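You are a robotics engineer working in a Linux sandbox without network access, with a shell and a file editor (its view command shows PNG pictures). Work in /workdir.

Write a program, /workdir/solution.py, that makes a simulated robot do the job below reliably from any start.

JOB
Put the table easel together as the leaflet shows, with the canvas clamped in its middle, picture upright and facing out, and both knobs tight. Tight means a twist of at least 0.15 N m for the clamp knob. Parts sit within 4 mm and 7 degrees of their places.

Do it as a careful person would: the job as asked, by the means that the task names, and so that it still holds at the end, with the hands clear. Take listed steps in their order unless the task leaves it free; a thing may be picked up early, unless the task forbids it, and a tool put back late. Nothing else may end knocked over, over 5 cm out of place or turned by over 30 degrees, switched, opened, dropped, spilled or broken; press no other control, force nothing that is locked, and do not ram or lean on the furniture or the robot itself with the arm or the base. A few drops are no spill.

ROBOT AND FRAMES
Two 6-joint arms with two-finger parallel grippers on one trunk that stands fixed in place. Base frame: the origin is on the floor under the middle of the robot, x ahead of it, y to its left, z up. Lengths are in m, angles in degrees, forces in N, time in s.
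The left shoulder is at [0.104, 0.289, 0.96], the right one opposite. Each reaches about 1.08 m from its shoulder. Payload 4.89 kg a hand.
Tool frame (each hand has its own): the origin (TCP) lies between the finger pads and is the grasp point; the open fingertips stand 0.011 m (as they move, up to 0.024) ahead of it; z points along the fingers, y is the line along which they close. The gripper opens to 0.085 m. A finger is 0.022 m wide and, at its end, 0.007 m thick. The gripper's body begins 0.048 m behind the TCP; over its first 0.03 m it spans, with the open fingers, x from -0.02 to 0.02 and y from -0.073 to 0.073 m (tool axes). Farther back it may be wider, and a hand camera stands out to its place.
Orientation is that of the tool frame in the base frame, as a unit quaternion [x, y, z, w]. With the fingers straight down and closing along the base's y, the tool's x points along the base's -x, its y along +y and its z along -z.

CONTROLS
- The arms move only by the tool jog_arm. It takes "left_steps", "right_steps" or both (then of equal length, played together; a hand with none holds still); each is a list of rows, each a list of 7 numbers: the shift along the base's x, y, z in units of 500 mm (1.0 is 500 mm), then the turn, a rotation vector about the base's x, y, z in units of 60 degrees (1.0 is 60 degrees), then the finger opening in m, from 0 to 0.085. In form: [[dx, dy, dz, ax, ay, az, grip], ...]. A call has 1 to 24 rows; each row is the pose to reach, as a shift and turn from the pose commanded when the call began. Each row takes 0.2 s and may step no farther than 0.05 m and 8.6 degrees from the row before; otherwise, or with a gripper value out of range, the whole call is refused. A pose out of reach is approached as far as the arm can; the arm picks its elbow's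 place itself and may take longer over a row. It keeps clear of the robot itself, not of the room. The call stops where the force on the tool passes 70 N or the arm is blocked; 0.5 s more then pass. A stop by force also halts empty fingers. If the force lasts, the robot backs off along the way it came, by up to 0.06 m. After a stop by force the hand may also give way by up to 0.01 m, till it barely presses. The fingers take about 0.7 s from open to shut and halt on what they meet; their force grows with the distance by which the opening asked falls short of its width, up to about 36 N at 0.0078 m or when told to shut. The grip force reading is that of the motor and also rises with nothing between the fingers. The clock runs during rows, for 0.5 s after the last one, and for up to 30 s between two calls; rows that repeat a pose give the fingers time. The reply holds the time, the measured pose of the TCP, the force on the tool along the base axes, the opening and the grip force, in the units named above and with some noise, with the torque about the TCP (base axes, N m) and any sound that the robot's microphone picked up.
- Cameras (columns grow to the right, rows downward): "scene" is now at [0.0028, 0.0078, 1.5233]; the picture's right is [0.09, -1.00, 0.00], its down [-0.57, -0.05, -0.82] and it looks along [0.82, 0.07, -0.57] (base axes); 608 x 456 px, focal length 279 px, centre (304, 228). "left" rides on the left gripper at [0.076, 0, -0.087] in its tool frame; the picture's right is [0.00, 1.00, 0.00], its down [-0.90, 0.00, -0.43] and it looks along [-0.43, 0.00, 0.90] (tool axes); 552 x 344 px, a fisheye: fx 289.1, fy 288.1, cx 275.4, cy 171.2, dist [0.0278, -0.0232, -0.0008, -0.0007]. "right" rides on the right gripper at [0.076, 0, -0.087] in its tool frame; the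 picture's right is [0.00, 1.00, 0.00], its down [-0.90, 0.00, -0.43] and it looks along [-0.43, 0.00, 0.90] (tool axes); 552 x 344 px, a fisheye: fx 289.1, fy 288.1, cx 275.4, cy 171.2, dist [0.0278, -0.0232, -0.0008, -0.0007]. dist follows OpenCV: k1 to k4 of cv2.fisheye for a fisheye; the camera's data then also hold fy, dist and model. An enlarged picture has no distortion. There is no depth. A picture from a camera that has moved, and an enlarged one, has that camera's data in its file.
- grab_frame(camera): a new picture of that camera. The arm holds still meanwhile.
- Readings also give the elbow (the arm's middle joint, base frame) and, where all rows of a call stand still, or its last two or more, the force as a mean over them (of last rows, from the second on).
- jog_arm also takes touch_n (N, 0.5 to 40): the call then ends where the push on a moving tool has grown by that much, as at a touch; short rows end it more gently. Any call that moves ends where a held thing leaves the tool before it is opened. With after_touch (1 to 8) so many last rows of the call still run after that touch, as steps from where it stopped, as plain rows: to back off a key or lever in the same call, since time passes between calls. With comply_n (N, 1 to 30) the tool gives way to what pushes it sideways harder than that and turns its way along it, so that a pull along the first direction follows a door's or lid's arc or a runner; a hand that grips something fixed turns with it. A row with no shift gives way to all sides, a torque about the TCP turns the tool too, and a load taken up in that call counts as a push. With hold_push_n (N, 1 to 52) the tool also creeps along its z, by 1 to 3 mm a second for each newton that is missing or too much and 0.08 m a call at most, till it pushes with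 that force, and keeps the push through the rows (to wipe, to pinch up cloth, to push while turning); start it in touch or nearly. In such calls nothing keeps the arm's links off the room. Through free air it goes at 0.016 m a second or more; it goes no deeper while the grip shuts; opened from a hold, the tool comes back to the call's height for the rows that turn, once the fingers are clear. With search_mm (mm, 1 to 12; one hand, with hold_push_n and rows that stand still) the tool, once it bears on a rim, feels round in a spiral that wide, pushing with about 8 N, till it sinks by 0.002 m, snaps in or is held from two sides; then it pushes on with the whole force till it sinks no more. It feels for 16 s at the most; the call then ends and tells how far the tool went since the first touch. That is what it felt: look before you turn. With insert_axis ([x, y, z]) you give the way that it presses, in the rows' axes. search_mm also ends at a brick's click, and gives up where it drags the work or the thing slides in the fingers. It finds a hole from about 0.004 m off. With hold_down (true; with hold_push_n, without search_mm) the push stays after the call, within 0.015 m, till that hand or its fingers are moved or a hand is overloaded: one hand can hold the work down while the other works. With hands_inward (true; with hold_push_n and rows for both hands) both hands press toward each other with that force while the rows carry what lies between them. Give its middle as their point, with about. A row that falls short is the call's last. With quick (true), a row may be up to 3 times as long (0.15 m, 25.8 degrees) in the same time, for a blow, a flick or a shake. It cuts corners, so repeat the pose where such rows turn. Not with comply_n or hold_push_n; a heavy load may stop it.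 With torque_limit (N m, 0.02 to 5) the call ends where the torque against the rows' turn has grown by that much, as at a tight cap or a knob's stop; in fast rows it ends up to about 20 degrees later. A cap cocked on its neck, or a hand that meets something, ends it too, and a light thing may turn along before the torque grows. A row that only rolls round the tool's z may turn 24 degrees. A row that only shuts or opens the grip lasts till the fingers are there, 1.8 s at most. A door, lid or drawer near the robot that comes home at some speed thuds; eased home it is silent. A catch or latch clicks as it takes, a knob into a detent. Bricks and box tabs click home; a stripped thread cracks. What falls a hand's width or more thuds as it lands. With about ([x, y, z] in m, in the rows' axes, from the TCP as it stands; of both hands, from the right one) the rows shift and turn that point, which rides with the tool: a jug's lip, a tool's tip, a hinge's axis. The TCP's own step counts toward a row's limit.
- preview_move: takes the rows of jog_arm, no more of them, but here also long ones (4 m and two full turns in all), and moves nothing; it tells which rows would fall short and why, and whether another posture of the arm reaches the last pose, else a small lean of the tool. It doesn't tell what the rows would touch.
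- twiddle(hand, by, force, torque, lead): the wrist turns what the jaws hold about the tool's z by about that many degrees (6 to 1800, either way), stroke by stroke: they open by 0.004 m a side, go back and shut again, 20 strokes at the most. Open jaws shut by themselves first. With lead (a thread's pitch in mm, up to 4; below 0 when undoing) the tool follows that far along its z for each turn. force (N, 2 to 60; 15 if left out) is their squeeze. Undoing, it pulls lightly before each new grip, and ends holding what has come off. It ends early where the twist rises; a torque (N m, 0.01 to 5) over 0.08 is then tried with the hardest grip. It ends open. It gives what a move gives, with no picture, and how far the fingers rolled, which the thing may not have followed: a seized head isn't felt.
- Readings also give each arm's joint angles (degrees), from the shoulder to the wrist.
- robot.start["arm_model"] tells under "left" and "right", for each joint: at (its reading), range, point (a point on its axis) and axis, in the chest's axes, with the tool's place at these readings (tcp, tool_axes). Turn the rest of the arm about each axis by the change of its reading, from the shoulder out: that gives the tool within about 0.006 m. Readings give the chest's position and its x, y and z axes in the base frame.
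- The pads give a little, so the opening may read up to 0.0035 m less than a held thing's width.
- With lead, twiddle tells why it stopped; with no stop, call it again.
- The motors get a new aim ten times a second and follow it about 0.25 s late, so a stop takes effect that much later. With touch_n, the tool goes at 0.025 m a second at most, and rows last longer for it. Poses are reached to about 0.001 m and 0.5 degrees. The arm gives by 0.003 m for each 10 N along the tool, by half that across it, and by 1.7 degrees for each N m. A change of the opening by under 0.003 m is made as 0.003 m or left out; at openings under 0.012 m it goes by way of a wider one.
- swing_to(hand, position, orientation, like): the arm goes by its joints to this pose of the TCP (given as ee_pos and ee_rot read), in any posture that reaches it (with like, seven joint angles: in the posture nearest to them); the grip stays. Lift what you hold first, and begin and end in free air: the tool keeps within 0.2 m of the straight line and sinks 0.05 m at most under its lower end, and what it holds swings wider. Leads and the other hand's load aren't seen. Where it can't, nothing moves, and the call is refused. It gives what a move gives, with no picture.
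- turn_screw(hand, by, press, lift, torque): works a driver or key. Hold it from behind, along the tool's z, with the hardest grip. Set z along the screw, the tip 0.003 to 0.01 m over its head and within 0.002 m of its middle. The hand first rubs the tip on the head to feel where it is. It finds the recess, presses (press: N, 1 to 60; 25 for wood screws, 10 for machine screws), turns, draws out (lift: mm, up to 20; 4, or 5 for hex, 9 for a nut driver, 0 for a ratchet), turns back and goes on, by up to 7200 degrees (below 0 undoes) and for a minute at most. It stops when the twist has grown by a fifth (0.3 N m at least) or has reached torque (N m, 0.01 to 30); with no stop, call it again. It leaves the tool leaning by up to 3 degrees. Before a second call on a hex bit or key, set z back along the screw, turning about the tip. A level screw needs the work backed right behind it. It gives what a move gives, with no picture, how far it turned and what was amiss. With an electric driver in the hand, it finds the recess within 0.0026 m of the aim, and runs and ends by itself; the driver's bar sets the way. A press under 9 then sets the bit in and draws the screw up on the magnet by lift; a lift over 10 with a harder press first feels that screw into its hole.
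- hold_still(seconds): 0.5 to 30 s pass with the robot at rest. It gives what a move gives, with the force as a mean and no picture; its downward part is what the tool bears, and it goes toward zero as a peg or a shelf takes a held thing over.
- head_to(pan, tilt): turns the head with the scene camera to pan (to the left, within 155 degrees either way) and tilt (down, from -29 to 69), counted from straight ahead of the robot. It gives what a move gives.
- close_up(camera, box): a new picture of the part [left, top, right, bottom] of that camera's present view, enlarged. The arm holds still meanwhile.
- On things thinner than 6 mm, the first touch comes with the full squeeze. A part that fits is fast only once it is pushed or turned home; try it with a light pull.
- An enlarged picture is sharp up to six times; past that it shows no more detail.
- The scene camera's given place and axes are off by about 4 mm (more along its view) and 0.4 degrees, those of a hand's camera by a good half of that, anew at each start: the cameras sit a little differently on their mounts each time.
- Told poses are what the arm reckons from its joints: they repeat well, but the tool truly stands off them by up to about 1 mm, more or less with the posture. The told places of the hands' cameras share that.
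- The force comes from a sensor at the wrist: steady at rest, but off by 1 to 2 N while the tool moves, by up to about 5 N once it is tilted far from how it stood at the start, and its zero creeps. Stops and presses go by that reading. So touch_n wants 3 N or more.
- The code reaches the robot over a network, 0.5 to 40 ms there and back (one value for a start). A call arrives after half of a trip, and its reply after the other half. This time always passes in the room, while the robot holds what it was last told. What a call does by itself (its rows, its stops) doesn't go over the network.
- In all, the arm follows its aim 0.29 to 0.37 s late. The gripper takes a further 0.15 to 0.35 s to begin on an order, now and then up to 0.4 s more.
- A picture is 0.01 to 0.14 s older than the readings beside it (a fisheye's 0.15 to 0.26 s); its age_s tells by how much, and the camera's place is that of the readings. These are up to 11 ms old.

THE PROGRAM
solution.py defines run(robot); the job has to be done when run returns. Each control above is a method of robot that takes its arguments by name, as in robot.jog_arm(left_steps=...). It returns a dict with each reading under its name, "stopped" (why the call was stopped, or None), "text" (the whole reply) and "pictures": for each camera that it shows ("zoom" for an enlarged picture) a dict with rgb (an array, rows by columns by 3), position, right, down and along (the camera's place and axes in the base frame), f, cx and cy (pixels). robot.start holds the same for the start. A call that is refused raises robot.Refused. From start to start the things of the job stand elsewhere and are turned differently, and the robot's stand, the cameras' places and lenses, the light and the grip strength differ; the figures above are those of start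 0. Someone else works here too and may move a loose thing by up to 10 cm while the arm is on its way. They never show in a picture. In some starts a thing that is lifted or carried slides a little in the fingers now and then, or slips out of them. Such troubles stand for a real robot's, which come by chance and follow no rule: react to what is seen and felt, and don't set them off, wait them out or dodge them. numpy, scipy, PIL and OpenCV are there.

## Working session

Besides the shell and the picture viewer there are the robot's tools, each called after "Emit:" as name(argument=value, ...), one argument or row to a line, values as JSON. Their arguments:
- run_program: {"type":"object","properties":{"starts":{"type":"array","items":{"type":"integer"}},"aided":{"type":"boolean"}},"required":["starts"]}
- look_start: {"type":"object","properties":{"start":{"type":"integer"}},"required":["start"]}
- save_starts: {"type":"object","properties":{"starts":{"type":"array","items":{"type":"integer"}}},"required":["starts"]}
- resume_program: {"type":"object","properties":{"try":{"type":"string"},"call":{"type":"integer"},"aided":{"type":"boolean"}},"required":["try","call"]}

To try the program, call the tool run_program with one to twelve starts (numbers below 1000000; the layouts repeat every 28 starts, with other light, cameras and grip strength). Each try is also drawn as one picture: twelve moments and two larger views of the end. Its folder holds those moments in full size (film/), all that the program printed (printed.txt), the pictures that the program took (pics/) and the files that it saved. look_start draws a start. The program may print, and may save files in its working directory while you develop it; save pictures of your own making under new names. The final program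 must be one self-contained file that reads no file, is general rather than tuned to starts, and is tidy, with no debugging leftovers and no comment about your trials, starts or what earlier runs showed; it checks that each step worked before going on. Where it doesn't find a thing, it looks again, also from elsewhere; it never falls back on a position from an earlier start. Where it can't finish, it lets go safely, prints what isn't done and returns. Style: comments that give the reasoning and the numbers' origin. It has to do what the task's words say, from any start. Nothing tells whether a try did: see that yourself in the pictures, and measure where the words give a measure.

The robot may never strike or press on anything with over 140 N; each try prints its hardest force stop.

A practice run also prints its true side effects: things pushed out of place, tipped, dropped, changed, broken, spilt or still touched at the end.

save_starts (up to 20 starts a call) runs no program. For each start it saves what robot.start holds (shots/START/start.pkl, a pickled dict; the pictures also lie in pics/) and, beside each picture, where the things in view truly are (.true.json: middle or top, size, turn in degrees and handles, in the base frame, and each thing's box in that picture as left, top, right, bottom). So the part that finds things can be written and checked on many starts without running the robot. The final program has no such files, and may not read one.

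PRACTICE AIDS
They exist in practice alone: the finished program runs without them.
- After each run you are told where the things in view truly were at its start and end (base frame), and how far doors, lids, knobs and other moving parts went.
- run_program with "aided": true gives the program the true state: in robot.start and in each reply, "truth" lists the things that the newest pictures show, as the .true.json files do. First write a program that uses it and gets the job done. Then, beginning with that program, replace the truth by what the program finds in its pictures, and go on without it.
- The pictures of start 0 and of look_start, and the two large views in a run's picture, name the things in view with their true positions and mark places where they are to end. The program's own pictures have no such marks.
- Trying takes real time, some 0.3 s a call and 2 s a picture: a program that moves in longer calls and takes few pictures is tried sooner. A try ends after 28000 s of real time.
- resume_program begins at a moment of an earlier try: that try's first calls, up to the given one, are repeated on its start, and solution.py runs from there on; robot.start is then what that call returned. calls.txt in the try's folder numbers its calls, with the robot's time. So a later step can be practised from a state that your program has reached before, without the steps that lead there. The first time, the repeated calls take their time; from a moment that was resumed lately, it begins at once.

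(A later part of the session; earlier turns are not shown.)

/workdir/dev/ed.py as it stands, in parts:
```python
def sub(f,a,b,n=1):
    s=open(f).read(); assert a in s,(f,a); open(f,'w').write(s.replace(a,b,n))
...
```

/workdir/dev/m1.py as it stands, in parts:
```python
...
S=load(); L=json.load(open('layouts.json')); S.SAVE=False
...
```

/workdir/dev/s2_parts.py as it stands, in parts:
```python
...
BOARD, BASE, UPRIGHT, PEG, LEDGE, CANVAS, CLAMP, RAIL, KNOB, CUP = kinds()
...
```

```bash
cd /workdir/dev; cat s8_easel.py
```

```text
# ---------------------------------------------------------------------------
# Putting the parts in their places
# ---------------------------------------------------------------------------

ATTEMPTS = 9            # at one step


class Seat:
    """Where a part belongs. It gets there along its own z axis, from above.

    place: gives the part's pose when it is home; mates: the things that it meets on its way;
    rim: how far above home (mm) it first can catch on them; looks: the heights at which it is
    lined up by sight; spots: the points of it (mm) that those pictures are to show, seen about
    along sight; slant: how far it keeps to the front for each mm above the rim; push: the force
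    (N) that the easel bears on the way in.
    """

    ways = list(itertools.product(SIDE, (0, 180)))      # hands, and their rolls on the grasps

    def __init__(self, part, place, mates, grasps, rim, looks, spots, sight, push=8, slant=0,
                 offset=np.eye(4)):
        self.part, self.place, self.mates, self.grasps = part, place, mates, grasps
        self.rim, self.looks, self.spots, self.sight = rim, looks, np.array(spots) * MM, sight
        self.push, self.slant, self.offset = push, slant, offset

    def at(self, height):
        return self.place() @ self.offset @ shift(-self.slant * max(0, height - self.rim - 3), 0, height)

    def height(self):
        """How far the part is above home, in mm."""
        return (inv(self.at(0)) @ self.part.place)[2, 3] / MM

    def is_over(self):
        """Whether the part is on or near its way in."""
        return gap(self.part.place, self.at(self.height()))[0] < 15 * MM and self.height() > -8

    def is_home(self):
        """Whether the part is well within the 4 mm and 7 degrees that the job allows."""
        off = min((inv(self.place()) @ self.part.place @ twin for twin in self.part.kind.twins),
                  key=lambda off: gap(off, np.eye(4))[1])
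        middle = self.part.kind.middle
        degrees = angle(off[:3, 2], Z) if self.part.kind.round else gap(off, np.eye(4))[1]
        return np.linalg.norm(apply(off, middle) - middle) < 3 * MM and degrees < 5

    def fill(self, rig):
        bring(rig, self)
        lower(rig, self)
        hand = self.part.hand
        let_go(rig, self.part)
        look_at_seat(rig, self, hand)
        if not self.is_home():
            raise Setback(f"the {self.part.kind.name} didn't stay in its place")


def usable(rig, seat):
    """For each hand the grasps with which it can bring the part home and leave it."""
    solids, wanted = rig.solids(but=[seat.part]), {hand: [] for hand in SIDE}
    for (hand, roll), grasp in itertools.product(seat.ways, seat.grasps):
        tool = grasp.tool @ turn(Z, roll)
        tools = np.array([seat.at(0) @ tool, seat.at(0) @ tool @ shift(z=-40),
                          seat.at(seat.rim) @ tool, seat.at(seat.looks[0] + 12) @ tool])
        joints = solve_arm(hand, tools)
        if np.isnan(joints).any():
            continue
        fingers = padded(hand_balls(grasp.pinch.width + LET_GO), 0.035)
        finger_room = min(solids.clearance(placed_balls(T, fingers)) for T in tools)
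        arm_room = min(solids.clearance(arm_at(hand, q)[1]) for q in joints)
        if finger_room > 0 and arm_room > 2 * MM:
            cost = grasp.cost + strain(joints).max() + max(0, 1 - arm_room / (20 * MM))
            wanted[hand] += map(Grasp(grasp.pinch, tool, cost).turned, seat.part.kind.twins)
    return {hand: sorted(grasps, key=lambda grasp: grasp.cost) for hand, grasps in wanted.items()}


def turn_to_suit(rig, part, wanted):
    """Of the turns that leave the held part the same, takes the one its grasp was chosen for."""
    best = min(wanted, key=lambda grasp: gap(grasp.tool, part.grasp.tool)[1] + 5 * grasp.cost)
    part.grasp = part.grasp.turned(inv(best.twin))
    part.place = rig.tool(part.hand) @ inv(part.grasp.tool)


def square_up(rig, but=()):
    """Takes the fitted parts to be just in their seats."""
    for thing in rig.easel:
        if thing.seat and thing not in but:
            thing.place = thing.seat.place()


def play_of(rig, part):
    """How far a part of the easel may be from where it would be with everything square."""
    if part.kind is BASE:                   # it has about 1 mm of play in its cleats
        return Doubt(rig.easel, (0.7, 0.7, 0.1), (0.05, 0.05, 0.5))
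    if part.kind is UPRIGHT:                # 0.2 mm of play each way in a socket 40 mm deep
        return Doubt([part], 0.4, (0.45, 0.45, 0.8), part.place @ shift(z=SOCKET_DEPTH / 2))
    return Doubt([part], (1.5, 1.5, 0.7), 0.7)


def views_of(rig, hand, points):
    """Pictures by the other hand, this one and the head, and the doubts of their cameras."""
    views = [rig.snap(camera, points) for camera in (OTHER[hand], hand, "scene")]
    return views, [camera_doubt(view) for view in views]


def look_at_joint(rig, seat):
    """Finds the held part and its mates in the same pictures, so that camera errors cancel."""
    part = seat.part
    views, doubts = views_of(rig, part.hand, np.vstack(
        [cube(spot, 22) for height in (seat.rim, seat.height())
         for spot in apply(seat.at(height), seat.spots)]))
    square_up(rig)
    share = see_held(rig, part, views, seat.mates, [play_of(rig, mate) for mate in seat.mates] + doubts)
    square_up(rig, seat.mates)
    if share < 0.5:
        raise Setback(f"the {part.kind.name} isn't seen in the fingers")


def carry(rig, part, place, pace=4, **options):
    """Moves a held part straight to a pose, allowing for how the tool stands off its aim."""
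    return rig.line(part.hand, place @ inv(part.place) @ rig.aim[part.hand], pace, **options)


def line_up(rig, seat):
    part, hand = seat.part, seat.part.hand
    above = seat.at(seat.looks[0] + 12) @ part.grasp.tool
    make_way(rig, hand, above)
    rig.travel(hand, above)
    for height in seat.looks:
        if carry(rig, part, seat.at(height), touch_n=6):
            raise Setback(f"the {part.kind.name} met something on its way")
        if height == seat.looks[0]:
            spots = np.vstack([apply(seat.at(h), seat.spots) for h in (seat.rim + 1, height)])
            home = solve_arm(hand, seat.at(0) @ part.grasp.tool)
            sight = np.array(seat.sight) * (1, SIDE[hand], 1)
            rig.watch(OTHER[hand], spots, sight, avoid=rig.body(hand, home))
        for _ in range(3):
            look_at_joint(rig, seat)
            distance, degrees = gap(part.place, seat.at(height))
            carry(rig, part, seat.at(height))
            if distance < 4 * MM and degrees < 3:
                break


def feel_in(rig, seat):
    """From the rim, lets the hand feel round for the way in."""
    hand = seat.part.hand
    rig.play(hand, [rig.aim[hand]] * 4, hold_push_n=seat.push, search_mm=3,
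             insert_axis=(-seat.at(0)[:3, 2]).tolist())
    rig.aim[hand] = rig.tool(hand)


def grope(rig, seat):
    """From the rim, tries spot after spot with a light touch, each time the likeliest one left.

    That is for where the hand's own search, which pushes with 8 N, would tip the easel.
    """
    part, spots = seat.part, np.mgrid[-3:3.1:0.2, -3:3.1:0.2].reshape(2, -1).T
    odds, aim = (1 + (spots ** 2).sum(1)) ** -2.0, np.zeros(2)
    for _ in range(10):
        tried = apply(inv(seat.at(0)) @ part.place, seat.spots[0])[:2] / MM
        # The chamfers draw a part in from about 0.7 mm off.
        odds *= 1 - 0.95 * np.exp(-(np.linalg.norm(spots - tried, axis=1) / 0.7) ** 4)
        # The joints' friction makes the part land beside its aim, much the same each time.
        aim = spots[odds.argmax()] - np.clip(tried - aim, -1, 1)
        carry(rig, part, seat.at(seat.rim + 2) @ shift(*aim), rest=1)
        slide(rig, seat, 7, 0.7, 3.5)
        if seat.height() < seat.rim - 3:
            return


def lower(rig, seat):
    part = seat.part
    carry(rig, part, seat.at(seat.rim + 3), 3, touch_n=4, rest=1)
    if slide(rig, seat, min(8, seat.height() - 1), 0.7, 3.5) and seat.height() > seat.rim - 3:
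        (feel_in if seat.push >= 8 else grope)(rig, seat)
        if seat.height() > seat.rim - 3:
            raise Setback(f"the {part.kind.name} didn't go in")
    if seat.height() > 6:
        slide(rig, seat, seat.height() - 4, 5 if seat.push >= 8 else 1.5, seat.push)
    slide(rig, seat, seat.height() + 4, 0.7, min(5, seat.push))
    if abs(seat.height()) > 3:
        raise Setback(f"the {part.kind.name} isn't home")


def slide(rig, seat, mm, pace, force):
    hand = seat.part.hand
    return rig.line(hand, moved(rig.aim[hand], -seat.at(0)[:3, 2] * mm * MM), pace, touch_n=force)


def look_at_seat(rig, seat, hand):
    """Finds how a part sits once the hand has left it."""
    part, things = seat.part, [*seat.mates, seat.part]
    views, doubts = views_of(rig, hand, np.vstack(
        [cube(spot, 30) for spot in apply(seat.place(), [*seat.spots, part.kind.middle])]))
    square_up(rig)
    part.place = seat.place()
    fit(views, things, rig.seen(), [play_of(rig, thing) for thing in things] + doubts)
    if support(views, [part], rig.seen())[0] < 0.5:
        raise Setback(f"the {part.kind.name} isn't seen in its place")


def take_stock(rig, seat, start_over):
    """After a setback: backs the part out if it is still held, and else finds out where it is."""
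    part = seat.part
    with contextlib.suppress(Setback):
        rig.rest(1.5)                       # fingers that have lost their part need time to shut
    if part.hand:
        if seat.is_over() and seat.height() < seat.looks[0]:
            slide(rig, seat, seat.height() - seat.looks[0], 3, 8)
        if not start_over or part.kind is CANVAS:       # laid flat, the canvas can't be taken again
            return
        set_down(rig, part)
    if part.place is not None:
        part.place = seat.place() if seat.is_over() and seat.height() < seat.rim else part.rested
    clear_away(rig)
    guess = part.place
    locate(rig, part, guess)
    if part.place is None:
        raise Setback(f"the {part.kind.name} wasn't found")
    if guess is not None and gap(guess, part.place)[0] > 10 * MM:
        # Whatever lay along its way may have been pushed aside.
        trail = np.vstack([placed_balls(between(guess, part.place, share), part.kind.balls)
                           for share in np.linspace(0, 1, 6)])
        for other in [thing for thing in rig.things if thing is not part and thing not in rig.easel]:
            if (other.place is not None
                    and other.kind.solids.clearance(placed_balls(inv(other.place), trail)) < 3 * MM):
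                locate(rig, other, other.place)


def clear_away(rig):
    for hand in SIDE:
        if not rig.opening[hand]:
            open_and_leave(rig, hand)
        rig.park(hand)


def bring(rig, seat):
    """Brings the part from wherever it is to just over its seat."""
    wanted = usable(rig, seat)
    fetch(rig, seat.part, wanted)
    turn_to_suit(rig, seat.part, wanted[seat.part.hand])
    line_up(rig, seat)


def put_in(rig, seat):
    """Does one step of the leaflet, afresh after each setback."""
    part = seat.part
    for attempt in range(ATTEMPTS):
        try:
            rig.whim = 0.4 * max(0, attempt - 1)
            if attempt or part.place is None:
                take_stock(rig, seat, start_over=attempt in (3, 6))
            if part.hand or not seat.is_home():
                seat.fill(rig)
            part.seat = seat
            rig.easel.append(part)
            return
        except Setback as setback:
            print(f"Setback: {setback}.")
    raise Setback(f"the {part.kind.name} couldn't be put in")


# ---------------------------------------------------------------------------
# The knobs. No arm reaches over the studs, so the wrist can't roll them on: the
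# hand comes from the front and swings about the stud, stroke by stroke.
# ---------------------------------------------------------------------------

THREAD_START = 6.8      # so far over the rail (mm) a knob that is slipped on meets the thread
THREAD_TURNS = 6        # from there to the rail
PITCH = 1               # mm
# A knob that turns freely reads up to 0.12 N m. Once it bears, the twist grows by 0.011 N m a
# degree until the pads slip, at 0.3 to 0.65 N m. The first 30 degrees of a stroke can be lost
# on its twelve sides. So two strokes that each end over TIGHT leave it well over the 0.15 asked.
SHORTEST_STROKE, TIGHT = 60, 0.2
# Whenever a hand is at work on the easel, the pegs creep out under the ledge, by up to 0.4 mm
# a stroke. They are pressed home after each of these rounds of strokes, before they are 4 mm out.
ROUNDS = (4, 7, 7, 7, 7, 7, 7)


class Stud(Seat):
    """A knob's seat. Heights count from the start of the thread."""

    ways = [("left", 0)]        # that arm reaches farther round; from below, its camera sees the hole
    to_go = firm = 0            # degrees that are left to turn; strokes that have ended tight

    def is_home(self):
        return self.firm >= 2 and super().is_home()

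    def fill(self, rig):
        knob, hand = self.part, self.ways[0][0]
        if knob.hand or not self.is_over() or self.height() > self.rim - 3:
            bring(rig, self)
            rig.park(OTHER[hand])
            first = max(-55, sweep(rig, self, hand, knob.grasp.tool)[0])
            lower(rig, self)
            # The first stroke is made while the hand still holds the knob square to the stud.
            swing(rig, hand, self.place(), first, first / 360 * PITCH)
            self.to_go, self.firm = THREAD_TURNS * 360 + first, 0
            let_go(rig, knob)
        for strokes in ROUNDS:
            screw_down(rig, self, hand, strokes)
            if self.firm >= 2:
                break
            press_pegs(rig)
        look_at_seat(rig, self, hand)
        if not self.is_home():
            raise Setback("a knob didn't get tight on the rail")


def sweep(rig, seat, hand, tool):
    """Between which turns about the stud (degrees) the hand is free with this grasp."""
    solids = rig.solids(but=[seat.part])
    balls = padded(hand_balls(KNOB.pinches[0].width + LET_GO), 0.07)    # a swinging wrist cuts corners

    def free(yaw):
        at = seat.place() @ turn(Z, yaw) @ tool
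        q, drawn_back = solve_arm(hand, np.array([at, at @ shift(z=-40)]))
        return (strain(q) < 0.6 and strain(drawn_back) < 1.5
                and solids.clearance(placed_balls(at, balls)) > 0
                and solids.clearance(arm_at(hand, q)[1]) > 10 * MM)
    return [way * max(itertools.takewhile(lambda far: free(way * far), range(0, 95, 5)), default=0)
            for way in (-1, 1)]


def swing(rig, hand, axis, degrees, mm):
    """Turns the tool about the z axis of a pose while it moves so far along it."""
    shares = np.linspace(0, 1, int(abs(degrees) / 8.4) + 2)
    return rig.play(hand, [axis @ turn(Z, degrees * share) @ shift(z=mm * share) @ inv(axis)
                           @ rig.aim[hand] for share in [*shares[1:], 1]])


def height_on_stud(rig, seat, hand):
    """How far over the rail the knob is seen, in mm."""
    knob = seat.part
    view = rig.snap(hand, cube(knob.middle(), 35))
    fit([view], [*seat.mates, knob], rig.seen(),
        [Doubt([view], 1, 0.1), Doubt([knob], (0.3, 0.3, 1.5), (1, 1, 0.01), knob.place)])
    return (inv(seat.place()) @ knob.place)[2, 3] / MM


def screw_down(rig, seat, hand, strokes):
    """Gives a knob that is on its stud so many strokes, or as many as make it tight."""
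    knob, axis = seat.part, seat.place()
    grasp, (low, high) = max(((grasp, sweep(rig, seat, hand, grasp.tool)) for grasp in seat.grasps),
                             key=lambda option: np.ptp(option[1]) - 50 * option[0].cost)
    opening, yaw = grasp.pinch.width + LET_GO, 0
    height = max(0, seat.to_go / 360 * PITCH)
    knob.place = axis @ shift(z=height)
    rig.set_fingers(hand, opening)
    rig.travel(hand, knob.place @ grasp.tool @ shift(z=-40))
    rig.glide(hand, knob.place @ grasp.tool, 5)
    # A thread may catch late, and pads may slip. One picture tells the height to about 1.5 mm.
    seat.to_go = max(seat.to_go, (height_on_stud(rig, seat, hand) - 1.6) / PITCH * 360)

    def twist_read():
        return np.dot(rig.reading[hand + "_ft_torque"], axis[:3, 2])

    for _ in range(strokes):
        span = min(max(seat.to_go, SHORTEST_STROKE), high - low)
        start = np.clip(span / 2, low + span, high)
        begin, end = np.maximum(0, seat.to_go - np.array((0, span))) / 360 * PITCH
        if swing(rig, hand, axis, start - yaw, begin - height):
            raise Setback("the open hand was stopped at a knob")
        rig.set_fingers(hand, 0)
        if abs(rig.width(hand) - grasp.pinch.width) > 4 * MM:
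            raise Setback("a knob isn't on its stud")
        stopped = swing(rig, hand, axis, -span, end - begin)
        yaw, height, seat.to_go = start - span, end, seat.to_go - span
        # The sensor's zero changes with the hand's pose, so it is read again there, unloaded.
        loaded = twist_read()
        rig.set_fingers(hand, opening)
        seat.firm += loaded - twist_read() > TIGHT
        if stopped or seat.firm >= 2:
            seat.to_go = 0                  # only a knob that bears stops a stroke
            break
    knob.place = axis @ shift(z=height)
    rig.glide(hand, rig.aim[hand] @ shift(z=-40), 8)


def press_pegs(rig, hand="left"):
    """Pushes both pegs home with an edge of the shut fingertips, which pass under the ledge."""
    rig.set_fingers(hand, 0)
    for peg in (thing for thing in rig.easel if thing.kind is PEG):
        clear, near, past = (peg.seat.place() @ frame((PEG_HEAD + out) * MM * Z, leaning(105), Y)
                             @ pose((11 * MM, 0, -fingertip(0))) for out in (30, 9, -6))
        make_way(rig, hand, clear)
        rig.travel(hand, clear)
        rig.glide(hand, near, 5, touch_n=5, rest=1)
        rig.line(hand, past, 0.7, touch_n=5)        # a peg slides at 2 N; over 6 N tips the easel
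        rig.glide(hand, clear, 10)


def pegs_are_home(rig, hand="right"):
    """Looks at the pegs from the side, and at the base, which a knob's twist turns in its cleats."""
    square_up(rig)
    base, pegs = rig.easel[0], [thing for thing in rig.easel if thing.kind is PEG]
    heads = np.vstack([apply(peg.place, cube(PEG_HEAD / 2 * MM * Z, 6)) for peg in pegs])
    rig.park(OTHER[hand])
    rig.watch(hand, heads, (0.4, 0.9, 0), (0.22, 0.27))
    views, doubts = views_of(rig, hand, cube(apply(base.place @ BLOCK, (0, 0, 0)), (50, 90, 60)))
    fit(views, [base, *pegs], rig.seen(),
        [Doubt(rig.easel, (1.5, 1.5, 0.1), (0.05, 0.05, 1.5)),
         *(Doubt([peg], (0.5, 0.5, 3), (0.7, 0.7, 0.01), peg.place) for peg in pegs), *doubts])
    return all(peg.seat.is_home() for peg in pegs) and support(views, pegs, rig.seen())[0] > 0.5


def settle_pegs(rig):
    for _ in range(4):
        with contextlib.suppress(Setback):
            press_pegs(rig)
            if pegs_are_home(rig):
                return
    raise Setback("the pegs have crept out and can't be pressed home")


# ---------------------------------------------------------------------------
# The job
# ---------------------------------------------------------------------------

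def leaning(degrees, yaw=0):
    """The direction toward the easel's back, tipped down and then turned to the left."""
    return (turn(Z, yaw) @ turn(Y, degrees))[:3, 0]


def seats(rig):
    """The leaflet's steps 2 to 9. Its step 1, the base, lies ready between its cleats."""
    uprights, pegs, knobs = ([t for t in rig.things if t.kind is kind] for kind in (UPRIGHT, PEG, KNOB))
    base, ledge, canvas, clamp, rail, cup = (next(t for t in rig.things if t.kind is kind)
                                             for kind in (BASE, LEDGE, CANVAS, CLAMP, RAIL, CUP))
    both = [(0, -SPAN, 0), (0, SPAN, 0)]

    def across(height):
        """Midway between the uprights, so high above their feet."""
        right, left = (upright.place @ shift(z=height) for upright in uprights)
        return frame((right + left)[:3, 3] / 2, (right + left)[:3, 2], (left - right)[:3, 3])

    def from_front(pinch, bite):
        """Grasps by a bar's thickness, in its middle."""
        spot = pinch.at[:3, 3] / MM - (pinch.size[0] / 2 / MM, 0, 0)
        return [grasp_at(pinch, spot, X, Z, bite)]

    for upright, y in zip(uprights, (-SPAN, SPAN)):
        yield Seat(upright, lambda y=y: base.place @ BLOCK @ shift(0, y, -SOCKET_DEPTH), [base],
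                   [grasp_at(UPRIGHT.pinches[0], (0, 0, 115), leaning(lean), Y, 9, lean / 50)
                    for lean in (15, 25)],
                   SOCKET_DEPTH, [SOCKET_DEPTH + 13], [(0, 0, 0)], (0.6, 0.6, -0.55))
    for peg, upright in zip(pegs, uprights):
        yield Seat(peg, lambda upright=upright: upright.place @ shift(-7, 0, PEG_HOLE) @ ALONG_HOLE,
                   [base, upright],
                   [grasp_at(PEG.pinches[0], (0, 0, 12), leaning(90 + lean), Y, 5, lean / 50)
                    for lean in (15, 25, 35)],
                   PEG_PIN, [PEG_PIN + 8], [(0, 0, -PEG_PIN), (0, 0, 0)], (0.45, 0.8, -0.4), push=3.5)
    ledge_height, from_side = PEG_HOLE + 7, (0.6, 0.75, -0.25)
    rim = UPRIGHT_LENGTH - ledge_height
    yield Seat(ledge, lambda: across(ledge_height), uprights, from_front(LEDGE.pinches[1], 16),
               rim, [rim + 36, rim + 11], both, from_side)
    # Beside an upright, 14 mm of the canvas are free for the fingers. Where the arms don't reach
    # that far back, the canvas is stood on the ledge more upright and settles back by itself.
    by_edge = [grasp_at(CANVAS.pinches[0], (0, 80 * side, z), leaning(lean, -90 * side), X, bite, cost)
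               for side in (1, -1) for z, cost in ((65, 0), (40, 0.2))
               for lean, bite in ((20, 9), (35, 7), (50, 5))]
    for tilt in (0, 5, 10):
        seat = Seat(canvas, lambda: ledge.place @ shift(-15.3, 0, BAR), [ledge, *uprights], by_edge,
                    7, [7 + 15], [(0, -80, 0), (0, 80, 0), (0, 0, 60)], (0.9, 0.3, -0.4), slant=1,
                    offset=shift(-8) @ turn(Y, -tilt) @ shift(8))
        if any(grasp.cost < 0.6 for grasp in usable(rig, seat)["left"]):
            break
    yield seat
    clamp_height = ledge_height + BAR + CANVAS_HEIGHT
    rim = UPRIGHT_LENGTH - clamp_height
    yield Seat(clamp, lambda: across(clamp_height), uprights, from_front(CLAMP.pinches[1], 8),
               rim, [rim + 36, rim + 11], both, from_side)
    rim = STUD_END - UPRIGHT_LENGTH
    yield Seat(rail, lambda: across(UPRIGHT_LENGTH), uprights, from_front(RAIL.pinches[1], 18),
               rim, [rim + 10], both, from_side)
    rim -= RAIL_THICKNESS + THREAD_START
    for knob, upright in zip(knobs, uprights):
        yield Stud(knob, lambda upright=upright: upright.place @ shift(z=UPRIGHT_LENGTH + RAIL_THICKNESS),
                   [upright, rail],
                   [grasp_at(KNOB.pinches[0], (0, 0, 16), leaning(lean), Y, 8, lean / 100)
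                    for lean in (8, 20, 35)],
                   rim, [rim + 6], [(0, 0, 0)], (0.15, 1, 0), push=3, offset=shift(z=THREAD_START))
    yield Seat(cup, lambda: base.place @ CUP_RECESS @ shift(z=-RECESS_DEPTH), [base],
               [grasp_at(CUP.pinches[0], (0, 0, 28), leaning(lean), Y, 8, (90 - lean) / 100)
                for lean in (90, 70, 50, 35)],
               RECESS_DEPTH, [RECESS_DEPTH + 12], [(0, 0, 0)], (0.5, 0.7, -0.5))


def survey(rig):
    """Finds the board, the parts in its holders and the four that lie loose."""
    for attempt in range(3):
        try:
            find_board(rig)
            views = calibrate(rig)
            break
        except Setback:
            if attempt == 2:
                raise
    for kind in (CLAMP, CUP, KNOB, KNOB):
        rig.things.append(Thing(kind))
        with contextlib.suppress(Setback):              # it is looked for again when it is due
            locate(rig, rig.things[-1], views=views)
    rig.searching = False


def run(robot):
    rig = Rig(robot)
    try:
        survey(rig)
        for seat in seats(rig):
            put_in(rig, seat)
            if seat.part.kind in (RAIL, KNOB):
                settle_pegs(rig)
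        print("The easel is put together, and both knobs are tight.")
    except (Setback, robot.Refused) as trouble:
        left = ", ".join(thing.kind.name for thing in rig.things if thing not in rig.easel)
        print(f"Not finished: {trouble}. Still to be fitted: {left or 'all parts'}.")
    with contextlib.suppress(Setback, robot.Refused):
        for thing in rig.things:
            if thing.hand:
                set_down(rig, thing)
        if rig.things:
            clear_away(rig)
```

```bash
cd /workdir/dev; cat mock.py m1.py g1.py t3.py t5.py dbg.py
```

```text
"""kinematic stand-in for the robot: plans only"""
import sys,pickle,json,time,numpy as np,traceback,importlib.util
def load(path='/workdir/solution.py'):
    spec=importlib.util.spec_from_file_location('solution',path); S=importlib.util.module_from_spec(spec); sys.modules['solution']=S; spec.loader.exec_module(S); return S
from scipy.spatial.transform import Rotation
class Mock:
    class Refused(Exception): pass
    def __init__(s,S,start):
        s.S=S; s.start=pickle.load(open(f'/workdir/shots/{start}/start.pkl','rb')); s.r={k:v for k,v in s.start.items() if k not in('pictures',)}
        s.T={h:S.pose(s.r[h+'_ee_pos'],Rotation.from_quat(s.r[h+'_ee_rot']).as_matrix()) for h in S.SIDE}; s.w={h:0.0 for h in S.SIDE}; s.rig=None; s.worst=(1,None); s.r['text']=''
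    def jog_arm(s,left_steps=None,right_steps=None,**o):
        S=s.S; r=dict(s.r); r['stopped']=None
        for h,rows in(('left',left_steps),('right',right_steps)):
            if rows is None: continue
            assert 1<=len(rows)<=24
            T0=s.T[h]; P=T0
            for row in rows:
                T=S.pose(T0[:3,3]+np.array(row[:3])*0.5,Rotation.from_rotvec(np.array(row[3:6])*60,degrees=True).as_matrix()@T0[:3,:3])
                d,a=S.gap(P,T)
                if d>0.05 or a>8.6: raise s.Refused(f'row {d} {a}')
                q=S.solve_arm(h,T)
                if np.isnan(q).any(): S.log('MOCK out of range',h,S.rel(T))
                else:
                    r[h+'_joint angles']=np.insert(q,2,0).tolist()
                    if s.rig and s.rig.board.place is not None:
                        links=S.arm_at(h,q)[1]; c=min(s.rig.solids().clearance(links),S.ball_clearance(np.vstack([links,S.placed_balls(T,S.hand_balls(s.rig.width(h)))]),s.rig.body(S.OTHER[h],load=False)))
                        if c<0: S.log('MOCK clash',h,round(c*1000,1))
                P=T; r['time']+=max(0.2,d/0.025 if 'touch_n' in o else 0)
            s.T[h]=T; r[h+'_ee_pos']=T[:3,3].tolist(); r[h+'_ee_rot']=Rotation.from_matrix(T[:3,:3]).as_quat().tolist()
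            r[h+'_grip_width']=rows[-1][6] if rows[-1][6]>0 else s.w[h]
        r['time']+=0.5; s.r=r; return r
    def hold_still(s,seconds): return s.r
    def head_to(s,**k): return s.r
def setup(S,start):
    m=Mock(S,start); rig=S.Rig(m); m.rig=rig
    tr=json.load(open(f'/workdir/shots/{start}/pics/000_scene.true.json'))
    return m,rig,tr
def stub(S,m):
    class V: place=np.eye(4)
    def snap(self,camera,points):
        v=S.View.__new__(S.View); v.place=np.eye(4); return v
    S.Rig.snap=snap; S.fit=lambda *a:None; S.support=lambda *a:(1.0,100)
    if not hasattr(S,'_take0'): S._take0=S.take
    def take(rig,hand,part,grasp):
        m.w[hand]=grasp.pinch.width; return S._take0(rig,hand,part,grasp)
    S.take=take
    if not hasattr(S,'_slide0'): S._slide0=S.slide
    S.slide=lambda rig,seat,mm,*a: S._slide0(rig,seat,min(mm,seat.height()),*a)
    S.height_on_stud=lambda *a:0
    if not hasattr(S,'_swing0'): S._swing0=S.swing
    def swing(rig,hand,axis,deg,mm):
        m.w[hand]=S.KNOB.pinches[0].width; S._swing0(rig,hand,axis,deg,mm)
        m.turned=getattr(m,'turned',0)+max(0,-deg)
        if deg<0 and m.turned>2200: rig.reading=dict(rig.reading,**{hand+'_ft_torque':[0,0,.4]})
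    S.swing=swing
    if not hasattr(S,'_leave0'): S._leave0=S.open_and_leave
    def leave(rig,hand): m.turned=0; S._leave0(rig,hand)
    S.open_and_leave=leave
from mock import *
S=load(); L=json.load(open('layouts.json')); S.SAVE=False
quiet='-v' not in sys.argv
first=int(([a[2:] for a in sys.argv if a.startswith('-f')]+[0])[0])
for start in [int(a) for a in sys.argv[1:] if a[0]!='-']:
    m,rig,_=setup(S,start); stub(S,m); rig.searching=False; t=time.process_time()
    lg=S.log
    if quiet: S.log=lambda *a: lg(*a) if 'MOCK' in str(a[0]) else None
    for hand in S.SIDE: rig.glide(hand, S.frame((0.47, S.SIDE[hand] * 0.5, 1.08), -S.Z, S.Y), 42)
    B=S.pose((*L[str(start)]['board'],.742)); rig.board.place=B; rig.things=[S.Thing(k,B@at) for k,at in S.PRESENTED]; rig.easel=rig.things[:1]
    loose=[S.from_truth(*x) for x in L[str(start)]['loose']]
    for k,n,spots in((S.CLAMP,1,[S.shift(-30,-230,7)]),(S.KNOB,2,[S.shift(-120,-150),S.shift(140,-170)]),(S.CUP,1,[S.shift(-120,-380)])):
        have=[t for t in loose if t.kind is k]; rig.things+=(have+[S.Thing(k,B@s) for s in spots])[:n]
    try:
        for i,seat in enumerate(S.seats(rig)):
            if i<first: seat.part.place=seat.place(); seat.part.seat=seat; rig.easel.append(seat.part); continue
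            t1=time.process_time(); S.put_in(rig,seat)
            if time.process_time()-t1>20: lg('slow',seat.part.kind.name,time.process_time()-t1)
        lg('OK',start,f'cpu {time.process_time()-t:.0f}')
    except Exception as e:
        lg('FAIL',start,seat.part.kind.name,repr(e)); 
        if not quiet or not isinstance(e,S.Setback): traceback.print_exc()
    S.log=lg
"""planner-only test of taking up the loose parts"""
from mock import *
S=load(); S.SAVE=False; LG=S.log; S.log=lambda *a:None
L=pickle.load(open('layouts.pkl','rb')); K={k.name:k for k in (S.CLAMP,S.KNOB,S.CUP)}
SPARE={'clamp':S.shift(-30,-230,7),'knob':S.shift(140,-170),'cup':S.shift(-120,-380)}
def stage(k,i,loose=None,board=None):
    """rig with part i of layout k due"""
    m,rig,_=setup(S,k); stub(S,m); rig.searching=False
    for hand in S.SIDE: rig.glide(hand, S.frame((0.47, S.SIDE[hand] * 0.5, 1.08), -S.Z, S.Y), 42)
    B=L[k]['board'] if board is None else board; rig.board.place=B; rig.things=[S.Thing(kd,B@at) for kd,at in S.PRESENTED]; rig.easel=rig.things[:1]
    loose=[S.Thing(K[n],T) for n,T in (L[k]['loose'] if loose is None else loose)]; part=loose[i]; loose=[part]+[t for t in loose if t is not part]
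    for n,c in(('clamp',1),('cup',1),('knob',2)):
        rig.things+=([t for t in loose if t.kind is K[n]]+[S.Thing(K[n]) for _ in range(2)])[:c]
    u=S.usable; S.usable=lambda *a:{'left':[S.Grasp(S.CANVAS.pinches[0],np.eye(4))]}
    for seat in S.seats(rig):
        if seat.part is part: break
        seat.part.place=seat.place(); seat.part.seat=seat; rig.easel.append(seat.part)
    S.usable=u; S._cur[0]=seat
    return m,rig,seat
if __name__=='__main__':
  for k in [int(a) for a in sys.argv[1:]] or range(28):
    for i,(n,T) in enumerate(L[k]['loose']):
        m,rig,seat=stage(k,i); t=time.process_time(); part=seat.part
        try:
            g,way,hand,passes=S.choose_pick(rig,part,S.usable(rig,seat)); T=part.place@g.entry
            r=f'{hand} w{g.pinch.width*1000:.0f} cost {g.cost:.2f} skew {S.gap(g.tool,g.entry)[1]:.0f} lean {S.angle(T[:3,2],-S.Z):.0f} passes {len(passes)}'
        except S.Setback as e: r='FAIL'
        print(k,n,(S.apply(S.inv(rig.board.place)@part.place,part.kind.middle)*1000).round(),round(S.angle(part.place[:3,2],S.Z)),r,f'{time.process_time()-t:.0f}s',flush=True)
def loose_from_truth(rig, truth):
    out={}
    for t in truth:
        k={'canvas clamp':CLAMP,'clamp knob':KNOB,'rinsing cup':CUP}.get(t['name'])
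        if k: out.setdefault(k,[]).append(t)
    return out
def wrap(name,after):
    f=globals()[name]
    def g(*a,**k):
        t=_time.process_time(); r=f(*a,**k); after(r,_time.process_time()-t,*a); return r
    globals()[name]=g
_cur=[None]
def where(seat):
    p=seat.part; h=p.hand; rig=_rig[0]
    return f"{rel(p.place,seat.place())} F{rig.force(h)@seat.place()[:3,:3] if h else ''} T{np.array(rig.reading[h+'_ft_torque'])@seat.place()[:3,:3] if h else ''}"
wrap('usable',lambda r,t,rig,seat:(_cur.__setitem__(0,seat),log('== usable',seat.part.kind.name,{h:[float(round(g.cost,2)) for g in r[h][::len(seat.part.kind.twins)]][:8] for h in r},f'{t:.1f}s')))
wrap('choose_pick',lambda r,t,rig,part,w:log('pick',r and (r[2],round(r[0].pinch.width,3),rel(r[0].tool,np.eye(4)),r[1],'skew',round(gap(r[0].tool,r[0].entry)[1]),'passes',len(r[3])),f'{t:.1f}s'))
wrap('take',lambda r,t,rig,hand,part,g:log('take',r,hand,rig.reading[hand+'_grip_width'],rig.reading[hand+'_grasp_force'],rel(part.grasp.tool,g.tool) if r else ''))
wrap('see_held',lambda r,t,rig,part,views,*a:log('see_held',round(r,2),[tuple(np.round(support([v],[part],rig.seen()),2).tolist()) for v in views],'grasp',rel(part.grasp.tool,np.eye(4))))
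wrap('see_lying',lambda r,t,rig,hand,part,*a:log('see_lying',r,rel(part.place)))
wrap('look_at_joint',lambda r,t,rig,seat:log('  joint',where(seat),[rel(m.place,rig.things[0].place@BLOCK) for m in seat.mates if m.kind is UPRIGHT]))
wrap('carry',lambda r,t,*a:log('  carry',where(_cur[0])))
wrap('slide',lambda r,t,*a:log('  slide',where(_cur[0])))
wrap('feel_in',lambda r,t,*a:log('  feel',where(_cur[0]),[l for l in _rig[0].reading['text'].split('\n') if not l.startswith(('left_','right_','chest','head','time'))]))
wrap('grope',lambda r,t,*a:log('  groped'))
wrap('hand_over',lambda r,t,rig,part,g,place:log('handed to',part.hand,rel(place)))
_play=Rig.play
def play(self,hand,poses,**o):
    r=_play(self,hand,poses,**o)
    for l in self.reading['text'].split('\n'):
        if any(w in l for w in('leant','sound','heard','click','thud','crack','touch')) and 'first touch' not in l: log('NOTE',l)
    return r
Rig.play=play
def from_truth(name,centre,yaw,tilt):
    k={'canvas clamp':CLAMP,'clamp knob':KNOB,'rinsing cup':CUP}[name]
    return Thing(k,pose(centre)@turn(Z,yaw+90)@turn(Y,tilt)@pose(-k.middle))
wrap('spot_in',lambda r,t,rig,kind,views:log('spot_in',kind.name,len(views),None if r is None else rel(r),f'{t:.0f}s'))
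wrap('best_fit',lambda r,t,views,part,w,places,mm:log('   best_fit',part.kind.name,len(views),len(places),mm,round(r,2),rel(part.place)))
wrap('confirm',lambda r,t,rig,part,*a:log('confirm',part.kind.name,r))
wrap('look_at_seat',lambda r,t,rig,seat,h:log('seat',rel(seat.part.place,seat.place()),seat.is_home()))
_print=print
def print(*a,**k):
    if TOFILE: log(*a)
    _print(*a,**k)
wrap('sweep',lambda r,t,*a:log('  sweep',r))
wrap('height_on_stud',lambda r,t,rig,seat,h:log('  on stud',round(r,2)))
_tw=[0]
def _sw(r,t,rig,hand,axis,deg,mm):
    if deg<0: _tw[0]=(round(deg),np.dot(rig.reading[hand+'_ft_torque'],axis[:3,2]),axis,rig.force(hand))
wrap('swing',_sw)
_sf=Rig.set_fingers
def set_fingers(self,hand,o):
    _sf(self,hand,o)
    if _tw[0] and o>0:
        d,t,axis,F=_tw[0]; log('  stroke',d,round(t-np.dot(self.reading[hand+'_ft_torque'],axis[:3,2]),2),((F-self.force(hand))@axis[:3,:3]).round(1)); _tw[0]=0
Rig.set_fingers=set_fingers
_k=[0]
def _pi(r,t,rig,seat):
    log('DONE',seat.part.kind.name,f'cpu {t:.0f}')
    if SAVE: save_state(rig,f'state{_k[0]}.pkl')
    _k[0]+=1
wrap('put_in',_pi)
wrap('survey',lambda r,t,rig:save_state(rig))
wrap('set_down',lambda r,t,rig,p:log('set_down',rel(p.place)))
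wrap('press_pegs',lambda r,t,*a:log('pressed pegs'))
wrap('pegs_are_home',lambda r,t,rig:log('pegs home',r,[rel(p.place,p.seat.place()) for p in rig.easel if p.kind is PEG],'base',rel(rig.easel[0].place)))
# ---- development only ----
import time as _time, pickle as _pickle
from PIL import Image as _Image
np.set_printoptions(suppress=True, precision=2, linewidth=200)
_n=[0]; _rig=[None]; SAVE=True; TOFILE=__name__!='solution'
def log(*a):
    r=_rig[0]
    line=f"[{r.reading['time'] if r else 0:.0f}s c{getattr(r,'calls',0)}] "+' '.join(map(str,a))
    if TOFILE: open('log.txt','a').write(line+'\n')
    else: print(line,flush=True)
def rel(T,B=None):
    B=_rig[0].board.place if B is None else B
    D=inv(B)@T; return f"{(D[:3,3]*1000).round(2)} r{Rotation.from_matrix(D[:3,:3]).as_rotvec(degrees=True).round(2)}"
def overlay(view,things,world):
    im=np.ascontiguousarray((255*(view.rgb/255)**0.8).astype(np.uint8))
    for t in things:
        p,_=t.kind.shape.edges(apply(inv(t.place),view.place[:3,3])); p=apply(t.place,p)[::2]
        for u in view.project(p[view.shows(p,world)])[0]: im[int(round(u[1])),int(round(u[0]))]=(0,255,0) if not t.hand else (0,255,255)
    return im
_fit=fit
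def fit(views,things,world,doubts):
    _fit(views,things,world,doubts)
    if SAVE:
        for v in views:
            if not hasattr(v,'tag'): v.tag='x'
            _Image.fromarray(overlay(v,things,world)).save(f'v{v.tag}.jpg',quality=92)
_snap=Rig.snap
def snap(self,camera,points):
    v=_snap(self,camera,points); _n[0]+=1; v.tag=f'{_n[0]:03d}_{camera}_c{self.calls}'; return v
Rig.snap=snap
class _Robot:
    def __init__(s,robot,rig): s._r=robot; s._rig=rig; s.start=robot.start; s.Refused=robot.Refused
    def __getattr__(s,name):
        f=getattr(s._r,name)
        def g(**kw):
            t=_time.time(); r=f(**kw); s._rig.calls+=1; s._rig.spent[name]=s._rig.spent.get(name,0)+_time.time()-t
            if 'truth' in r:
                s._rig.truth=r['truth']; s._rig.truths.append(r['truth'])
            if r.get('stopped'): log('STOP',name,r['stopped'][:160])
            for k in r:
                if 'sound' in k or 'hear' in k: log('SOUND',k,r[k])
            return r
        return g
_init=Rig.__init__
def init(self,robot):
    self.calls=0; self.spent={}; self.truths=[]; self.truth=robot.start.get('truth',[]); _rig[0]=self; _init(self,_Robot(robot,self))
Rig.__init__=init
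def save_state(rig,name='state.pkl'):
    st=dict(board=rig.board.place,correction=rig.correction,mount=rig.mount,head=rig.head,opening=rig.opening,aim=rig.aim,calls=rig.calls,
        lenses={c:{k:(v if k!='rgb' else np.zeros(v.shape,np.uint8)) for k,v in l.items()} for c,l in rig.lenses.items()},
        things=[(t.kind.name,t.place,t.hand,None if not t.hand else (t.grasp.tool,t.kind.pinches.index(t.grasp.pinch)),0) for t in rig.things])
    _pickle.dump(st,open(name,'wb')); log('saved',name)
def load_state(robot,path):
    st=_pickle.load(open(path,'rb')); robot.start['pictures']=st['lenses']; rig=Rig(robot); rig.searching=False
    for k in('correction','mount','head','opening','aim','calls'): setattr(rig,k,st[k])
    rig.board.place=st['board']; K={k.name:k for k in(BASE,UPRIGHT,PEG,LEDGE,CANVAS,CLAMP,RAIL,KNOB,CUP)}
    for n,p,h,g,f in st['things']:
        t=Thing(K[n],p); t.hand=h; pass
        if h: t.grasp=Grasp(t.kind.pinches[g[1]],g[0])
        rig.things.append(t)
    rig.easel=rig.things[:1]
    return rig
def mark_seated(rig,kinds):
    rig.easel=rig.things[:1]; out=[]; u=globals()['usable']; globals()['usable']=lambda *a:{'left':[Grasp(CANVAS.pinches[0],np.eye(4))]}
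    for seat in seats(rig):
        out.append(seat)
        if seat.part.kind in kinds: seat.part.seat=seat; rig.easel.append(seat.part)
    globals()['usable']=u
    return out
def record(rig,name,views,extra=None):
    if not SAVE: return
    st=dict(reading={k:v for k,v in rig.reading.items() if k not in('pictures','truth')},board=rig.board.place,extra=extra,
        things=[(t.kind.name,t.place,t.hand,None if not t.hand else (t.grasp.tool,t.kind.pinches.index(t.grasp.pinch)),0) for t in rig.things],
        views=[dict({k:v for k,v in vars(w).items() if k not in('rgb','tones')},png=cv2.imencode('.png',w.rgb.astype(np.uint8))[1]) for w in views])
    _pickle.dump(st,open(f'r{views[0].tag[:3]}_{name}.pkl','wb'))
def replay(path):
    import glob,os
    st=_pickle.load(open(path,'rb')); pics=sorted(glob.glob(os.path.dirname(path)+'/pics/*_zoom.png'))
    rig=Rig.__new__(Rig); _rig[0]=rig; rig.reading=st['reading']; rig.board=Thing(BOARD,st['board']); rig.room=Thing(ROOM); rig.things=[]
    K={k.name:k for k in(BASE,UPRIGHT,PEG,LEDGE,CANVAS,CLAMP,RAIL,KNOB,CUP)}
    for n,p,h,g,f in st['things']:
        t=Thing(K[n],p); t.hand=h; pass
        if h: t.grasp=Grasp(t.kind.pinches[g[1]],g[0])
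        rig.things.append(t)
    views=[]
    for d in st['views']:
        P=d['place']; v=View(d['camera'],dict(rgb=cv2.imdecode(d['png'],1),position=P[:3,3],right=P[:3,0],down=P[:3,1],along=P[:3,2],f=d['focal'],cx=d['centre'][0]+.5,cy=d['centre'][1]+.5),np.eye(4),d['robot_balls']); v.tag=d['tag']; views.append(v)
    return rig,views,st['extra']
_fit2=fit
def fit(views,things,world,doubts):
    if SAVE and hasattr(views[0],'tag') and not hasattr(views[0],'recorded'):
        views[0].recorded=True; record(_rig[0],things[0].kind.name.replace(' ','_'),views,[_rig[0].things.index(t) for t in things if t in _rig[0].things])
    _fit2(views,things,world,doubts)
```

```bash
cd /workdir/dev; cat > /tmp/e.py <<'E'
from ed import *
sub('mock.py',"m.w[hand]=S.KNOB.pinches[0].width; S._swing0(rig,hand,axis,deg,mm)","m.w[hand]=S.KNOB.pinches[0].width; r=S._swing0(rig,hand,axis,deg,mm)")
sub('mock.py',"""**{hand+'_ft_torque':[0,0,.4]})
""","""**{hand+'_ft_torque':[0,0,.4]})
        return r
""")
E
cat ed.py; PYTHONPATH=. python3 /tmp/e.py; python3 build.py dbg.py t3.py t5.py; time python3 m1.py -v -f7 4 2>&1 | cut -c1-200 | grep -v stroke | tail -80
```

```text
def sub(f,a,b,n=1):
    s=open(f).read(); assert a in s,(f,a); open(f,'w').write(s.replace(a,b,n))
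def cut(f,a,b,new):
    s=open(f).read(); i=s.index(a); j=s.index(b,i) if b else len(s); open(f,'w').write(s[:i]+new+s[j:])
[83s c42]   joint [ 0.   0.  35.8] r[ 0.  0. -0.] F[0. 0. 0.] T[0. 0. 0.] ['[  0. -55. -40.] r[0. 0. 0.]', '[  0.  55. -40.] r[0. 0. 0.]']
[84s c43]   carry [ 0.   0.  35.8] r[-0. -0.  0.] F[0. 0. 0.] T[0. 0. 0.]
[86s c44]   carry [ 0.   0.  28.8] r[ 0.  0. -0.] F[0. 0. 0.] T[0. 0. 0.]
[89s c45]   slide [ 0.   0.  20.8] r[ 0.  0. -0.] F[0. 0. 0.] T[0. 0. 0.]
[91s c46]   slide [0. 0. 4.] r[ 0.  0. -0.] F[0. 0. 0.] T[0. 0. 0.]
[93s c47]   slide [0. 0. 0.] r[ 0.  0. -0.] F[0. 0. 0.] T[0. 0. 0.]
[96s c49] seat [0. 0. 0.] r[0. 0. 0.] True
[96s c49] DONE top rail cpu 10
[96s c49] == usable knob {'left': [0.08, 0.2, 0.35], 'right': []} 0.0s
[96s c49] pick ('right', 0.028, '[ 0.   -0.   26.33] r[ -23.49 -178.46   -0.  ]', array([0., 0., 1.]), 'skew', 0, 'passes', 1) 1.0s
[105s c53] see_lying True [  35. -363.    0.] r[  0.   0. 152.]
[110s c56] take True right 0.0275 0.1 [ 0. -0. -0.] r[0. 0. 0.]
[127s c62] see_held 1.0 [(1.0, 100.0), (1.0, 100.0)] grasp [ 0.   -0.   26.33] r[ -23.49 -178.46   -0.  ]
[133s c65] take True left 0.0275 0.2 [-0. -0. -0.] r[ 0.  0. -0.]
[136s c67] handed to left [-110.17  -23.34   84.32] r[ 10.22  34.54 -85.23]
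[149s c74]   carry [ 0.   0.  19.8] r[ 0.  0. -0.] F[0. 0. 0.] T[0. 0. 0.]
[155s c76] see_held 1.0 [(1.0, 100.0), (1.0, 100.0), (1.0, 100.0)] grasp [-15.67   0.    18.2 ] r[ 0. 98. -0.]
[155s c76]   joint [ 0.   0.  19.8] r[ 0.  0. -0.] F[0. 0. 0.] T[0. 0. 0.] ['[  0. -55. -40.] r[0. 0. 0.]']
[156s c77]   carry [ 0.   0.  19.8] r[ 0.  0. -0.] F[0. 0. 0.] T[0. 0. 0.]
[162s c79]   sweep [-45, 45]
[163s c80]   carry [ 0.   0.  16.8] r[ 0. -0. -0.] F[0. 0. 0.] T[0. 0. 0.]
[167s c81]   slide [0.  0.  8.8] r[ 0. -0. -0.] F[0. 0. 0.] T[0. 0. 0.]
[168s c82]   slide [0.  0.  6.8] r[ 0. -0. -0.] F[0. 0. 0.] T[0. 0. 0.]
[173s c85]   sweep [-45, 45]
[173s c85]   sweep [-65, 50]
[173s c85]   sweep [-75, 45]
[242s c122] pressed pegs
[242s c122]   sweep [-45, 45]
[242s c122]   sweep [-65, 50]
[242s c122]   sweep [-75, 45]
[337s c172] pressed pegs
[337s c172]   sweep [-45, 45]
[337s c172]   sweep [-65, 50]
[337s c172]   sweep [-75, 45]
[432s c222] pressed pegs
[432s c222]   sweep [-45, 45]
[432s c222]   sweep [-65, 50]
[432s c222]   sweep [-75, 45]
[465s c245] seat [0. 0. 0.] r[0. 0. 0.] True
[465s c245] DONE knob cpu 20
[465s c245] slow knob 20.053371567
[465s c245] == usable knob {'left': [0.08, 0.2, 0.35], 'right': []} 0.0s
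[465s c245] pick ('left', 0.028, '[ -3.36 -12.52  25.08] r[-79.52 103.63  41.39]', array([0., 0., 1.]), 'skew', 0, 'passes', 0) 0.0s
[471s c249] see_lying True [ -29. -407.    0.] r[  0.   0. -77.]
[476s c252] take True left 0.0275 0.2 [-0. -0. -0.] r[-0. -0.  0.]
[488s c258]   carry [ 0.   0.  19.8] r[-0. -0.  0.] F[0. 0. 0.] T[0. 0. 0.]
[494s c260] see_held 1.0 [(1.0, 100.0), (1.0, 100.0), (1.0, 100.0)] grasp [-12.97   0.    25.08] r[  0. 125.   0.]
[494s c260]   joint [ 0.   0.  19.8] r[-0. -0.  0.] F[0. 0. 0.] T[0. 0. 0.] ['[  0.  55. -40.] r[0. 0. 0.]']
[495s c261]   carry [ 0.   0.  19.8] r[ 0. -0.  0.] F[0. 0. 0.] T[0. 0. 0.]
[501s c263]   sweep [-75, 60]
[502s c264]   carry [ 0.   0.  16.8] r[0. 0. 0.] F[0. 0. 0.] T[0. 0. 0.]
[505s c265]   slide [0.  0.  8.8] r[0. 0. 0.] F[0. 0. 0.] T[0. 0. 0.]
[506s c266]   slide [0.  0.  6.8] r[0. 0. 0.] F[0. 0. 0.] T[0. 0. 0.]
[511s c269]   sweep [-60, 40]
[511s c269]   sweep [-80, 60]
[511s c269]   sweep [-75, 60]
[588s c307] pressed pegs
[588s c307]   sweep [-60, 40]
[588s c307]   sweep [-80, 60]
[588s c307]   sweep [-75, 60]
[693s c356] pressed pegs
[693s c356]   sweep [-60, 40]
[693s c356]   sweep [-80, 60]
[693s c356]   sweep [-75, 60]
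[758s c390] seat [0. 0. 0.] r[0. 0. 0.] True
[758s c390] DONE knob cpu 15
[758s c390] == usable cup {'left': [0.2, 0.4, 0.55], 'right': [0.4, 0.42, 0.55, 0.67, 0.85, 0.85]} 0.0s
[758s c390] pick ('left', 0.04, '[ 4.31  2.49 41.67] r[166.49  44.61 -29.36]', array([0., 0., 1.]), 'skew', 0, 'passes', 0) 0.0s
[765s c395] see_lying True [-130. -389.    0.] r[ 0.  0. 56.]
[769s c398] take True left 0.04 0.2 [ 0. -0.  0.] r[0. 0. 0.]
[778s c402]   carry [ 0.  0. 21.] r[-0. -0.  0.] F[0. 0. 0.] T[0. 0. 0.]
[783s c403] see_held 1.0 [(1.0, 100.0), (1.0, 100.0), (1.0, 100.0)] grasp [-4.98  0.   41.67] r[  0. 160.   0.]
[783s c403]   joint [ 0.  0. 21.] r[-0. -0.  0.] F[0. 0. 0.] T[0. 0. 0.] []
[784s c404]   carry [ 0.  0. 21.] r[ 0. -0. -0.] F[0. 0. 0.] T[0. 0. 0.]
[786s c405]   carry [ 0.  0. 12.] r[-0. -0. -0.] F[0. 0. 0.] T[0. 0. 0.]
[789s c406]   slide [0. 0. 4.] r[-0. -0. -0.] F[0. 0. 0.] T[0. 0. 0.]
[791s c407]   slide [0. 0. 0.] r[-0. -0. -0.] F[0. 0. 0.] T[0. 0. 0.]
[794s c409] seat [0. 0. 0.] r[0. 0. 0.] True
[794s c409] DONE cup cpu 2
[794s c409] OK 4 cpu 47
real	0m47.711s
user	0m47.635s
sys	0m0.140s
```

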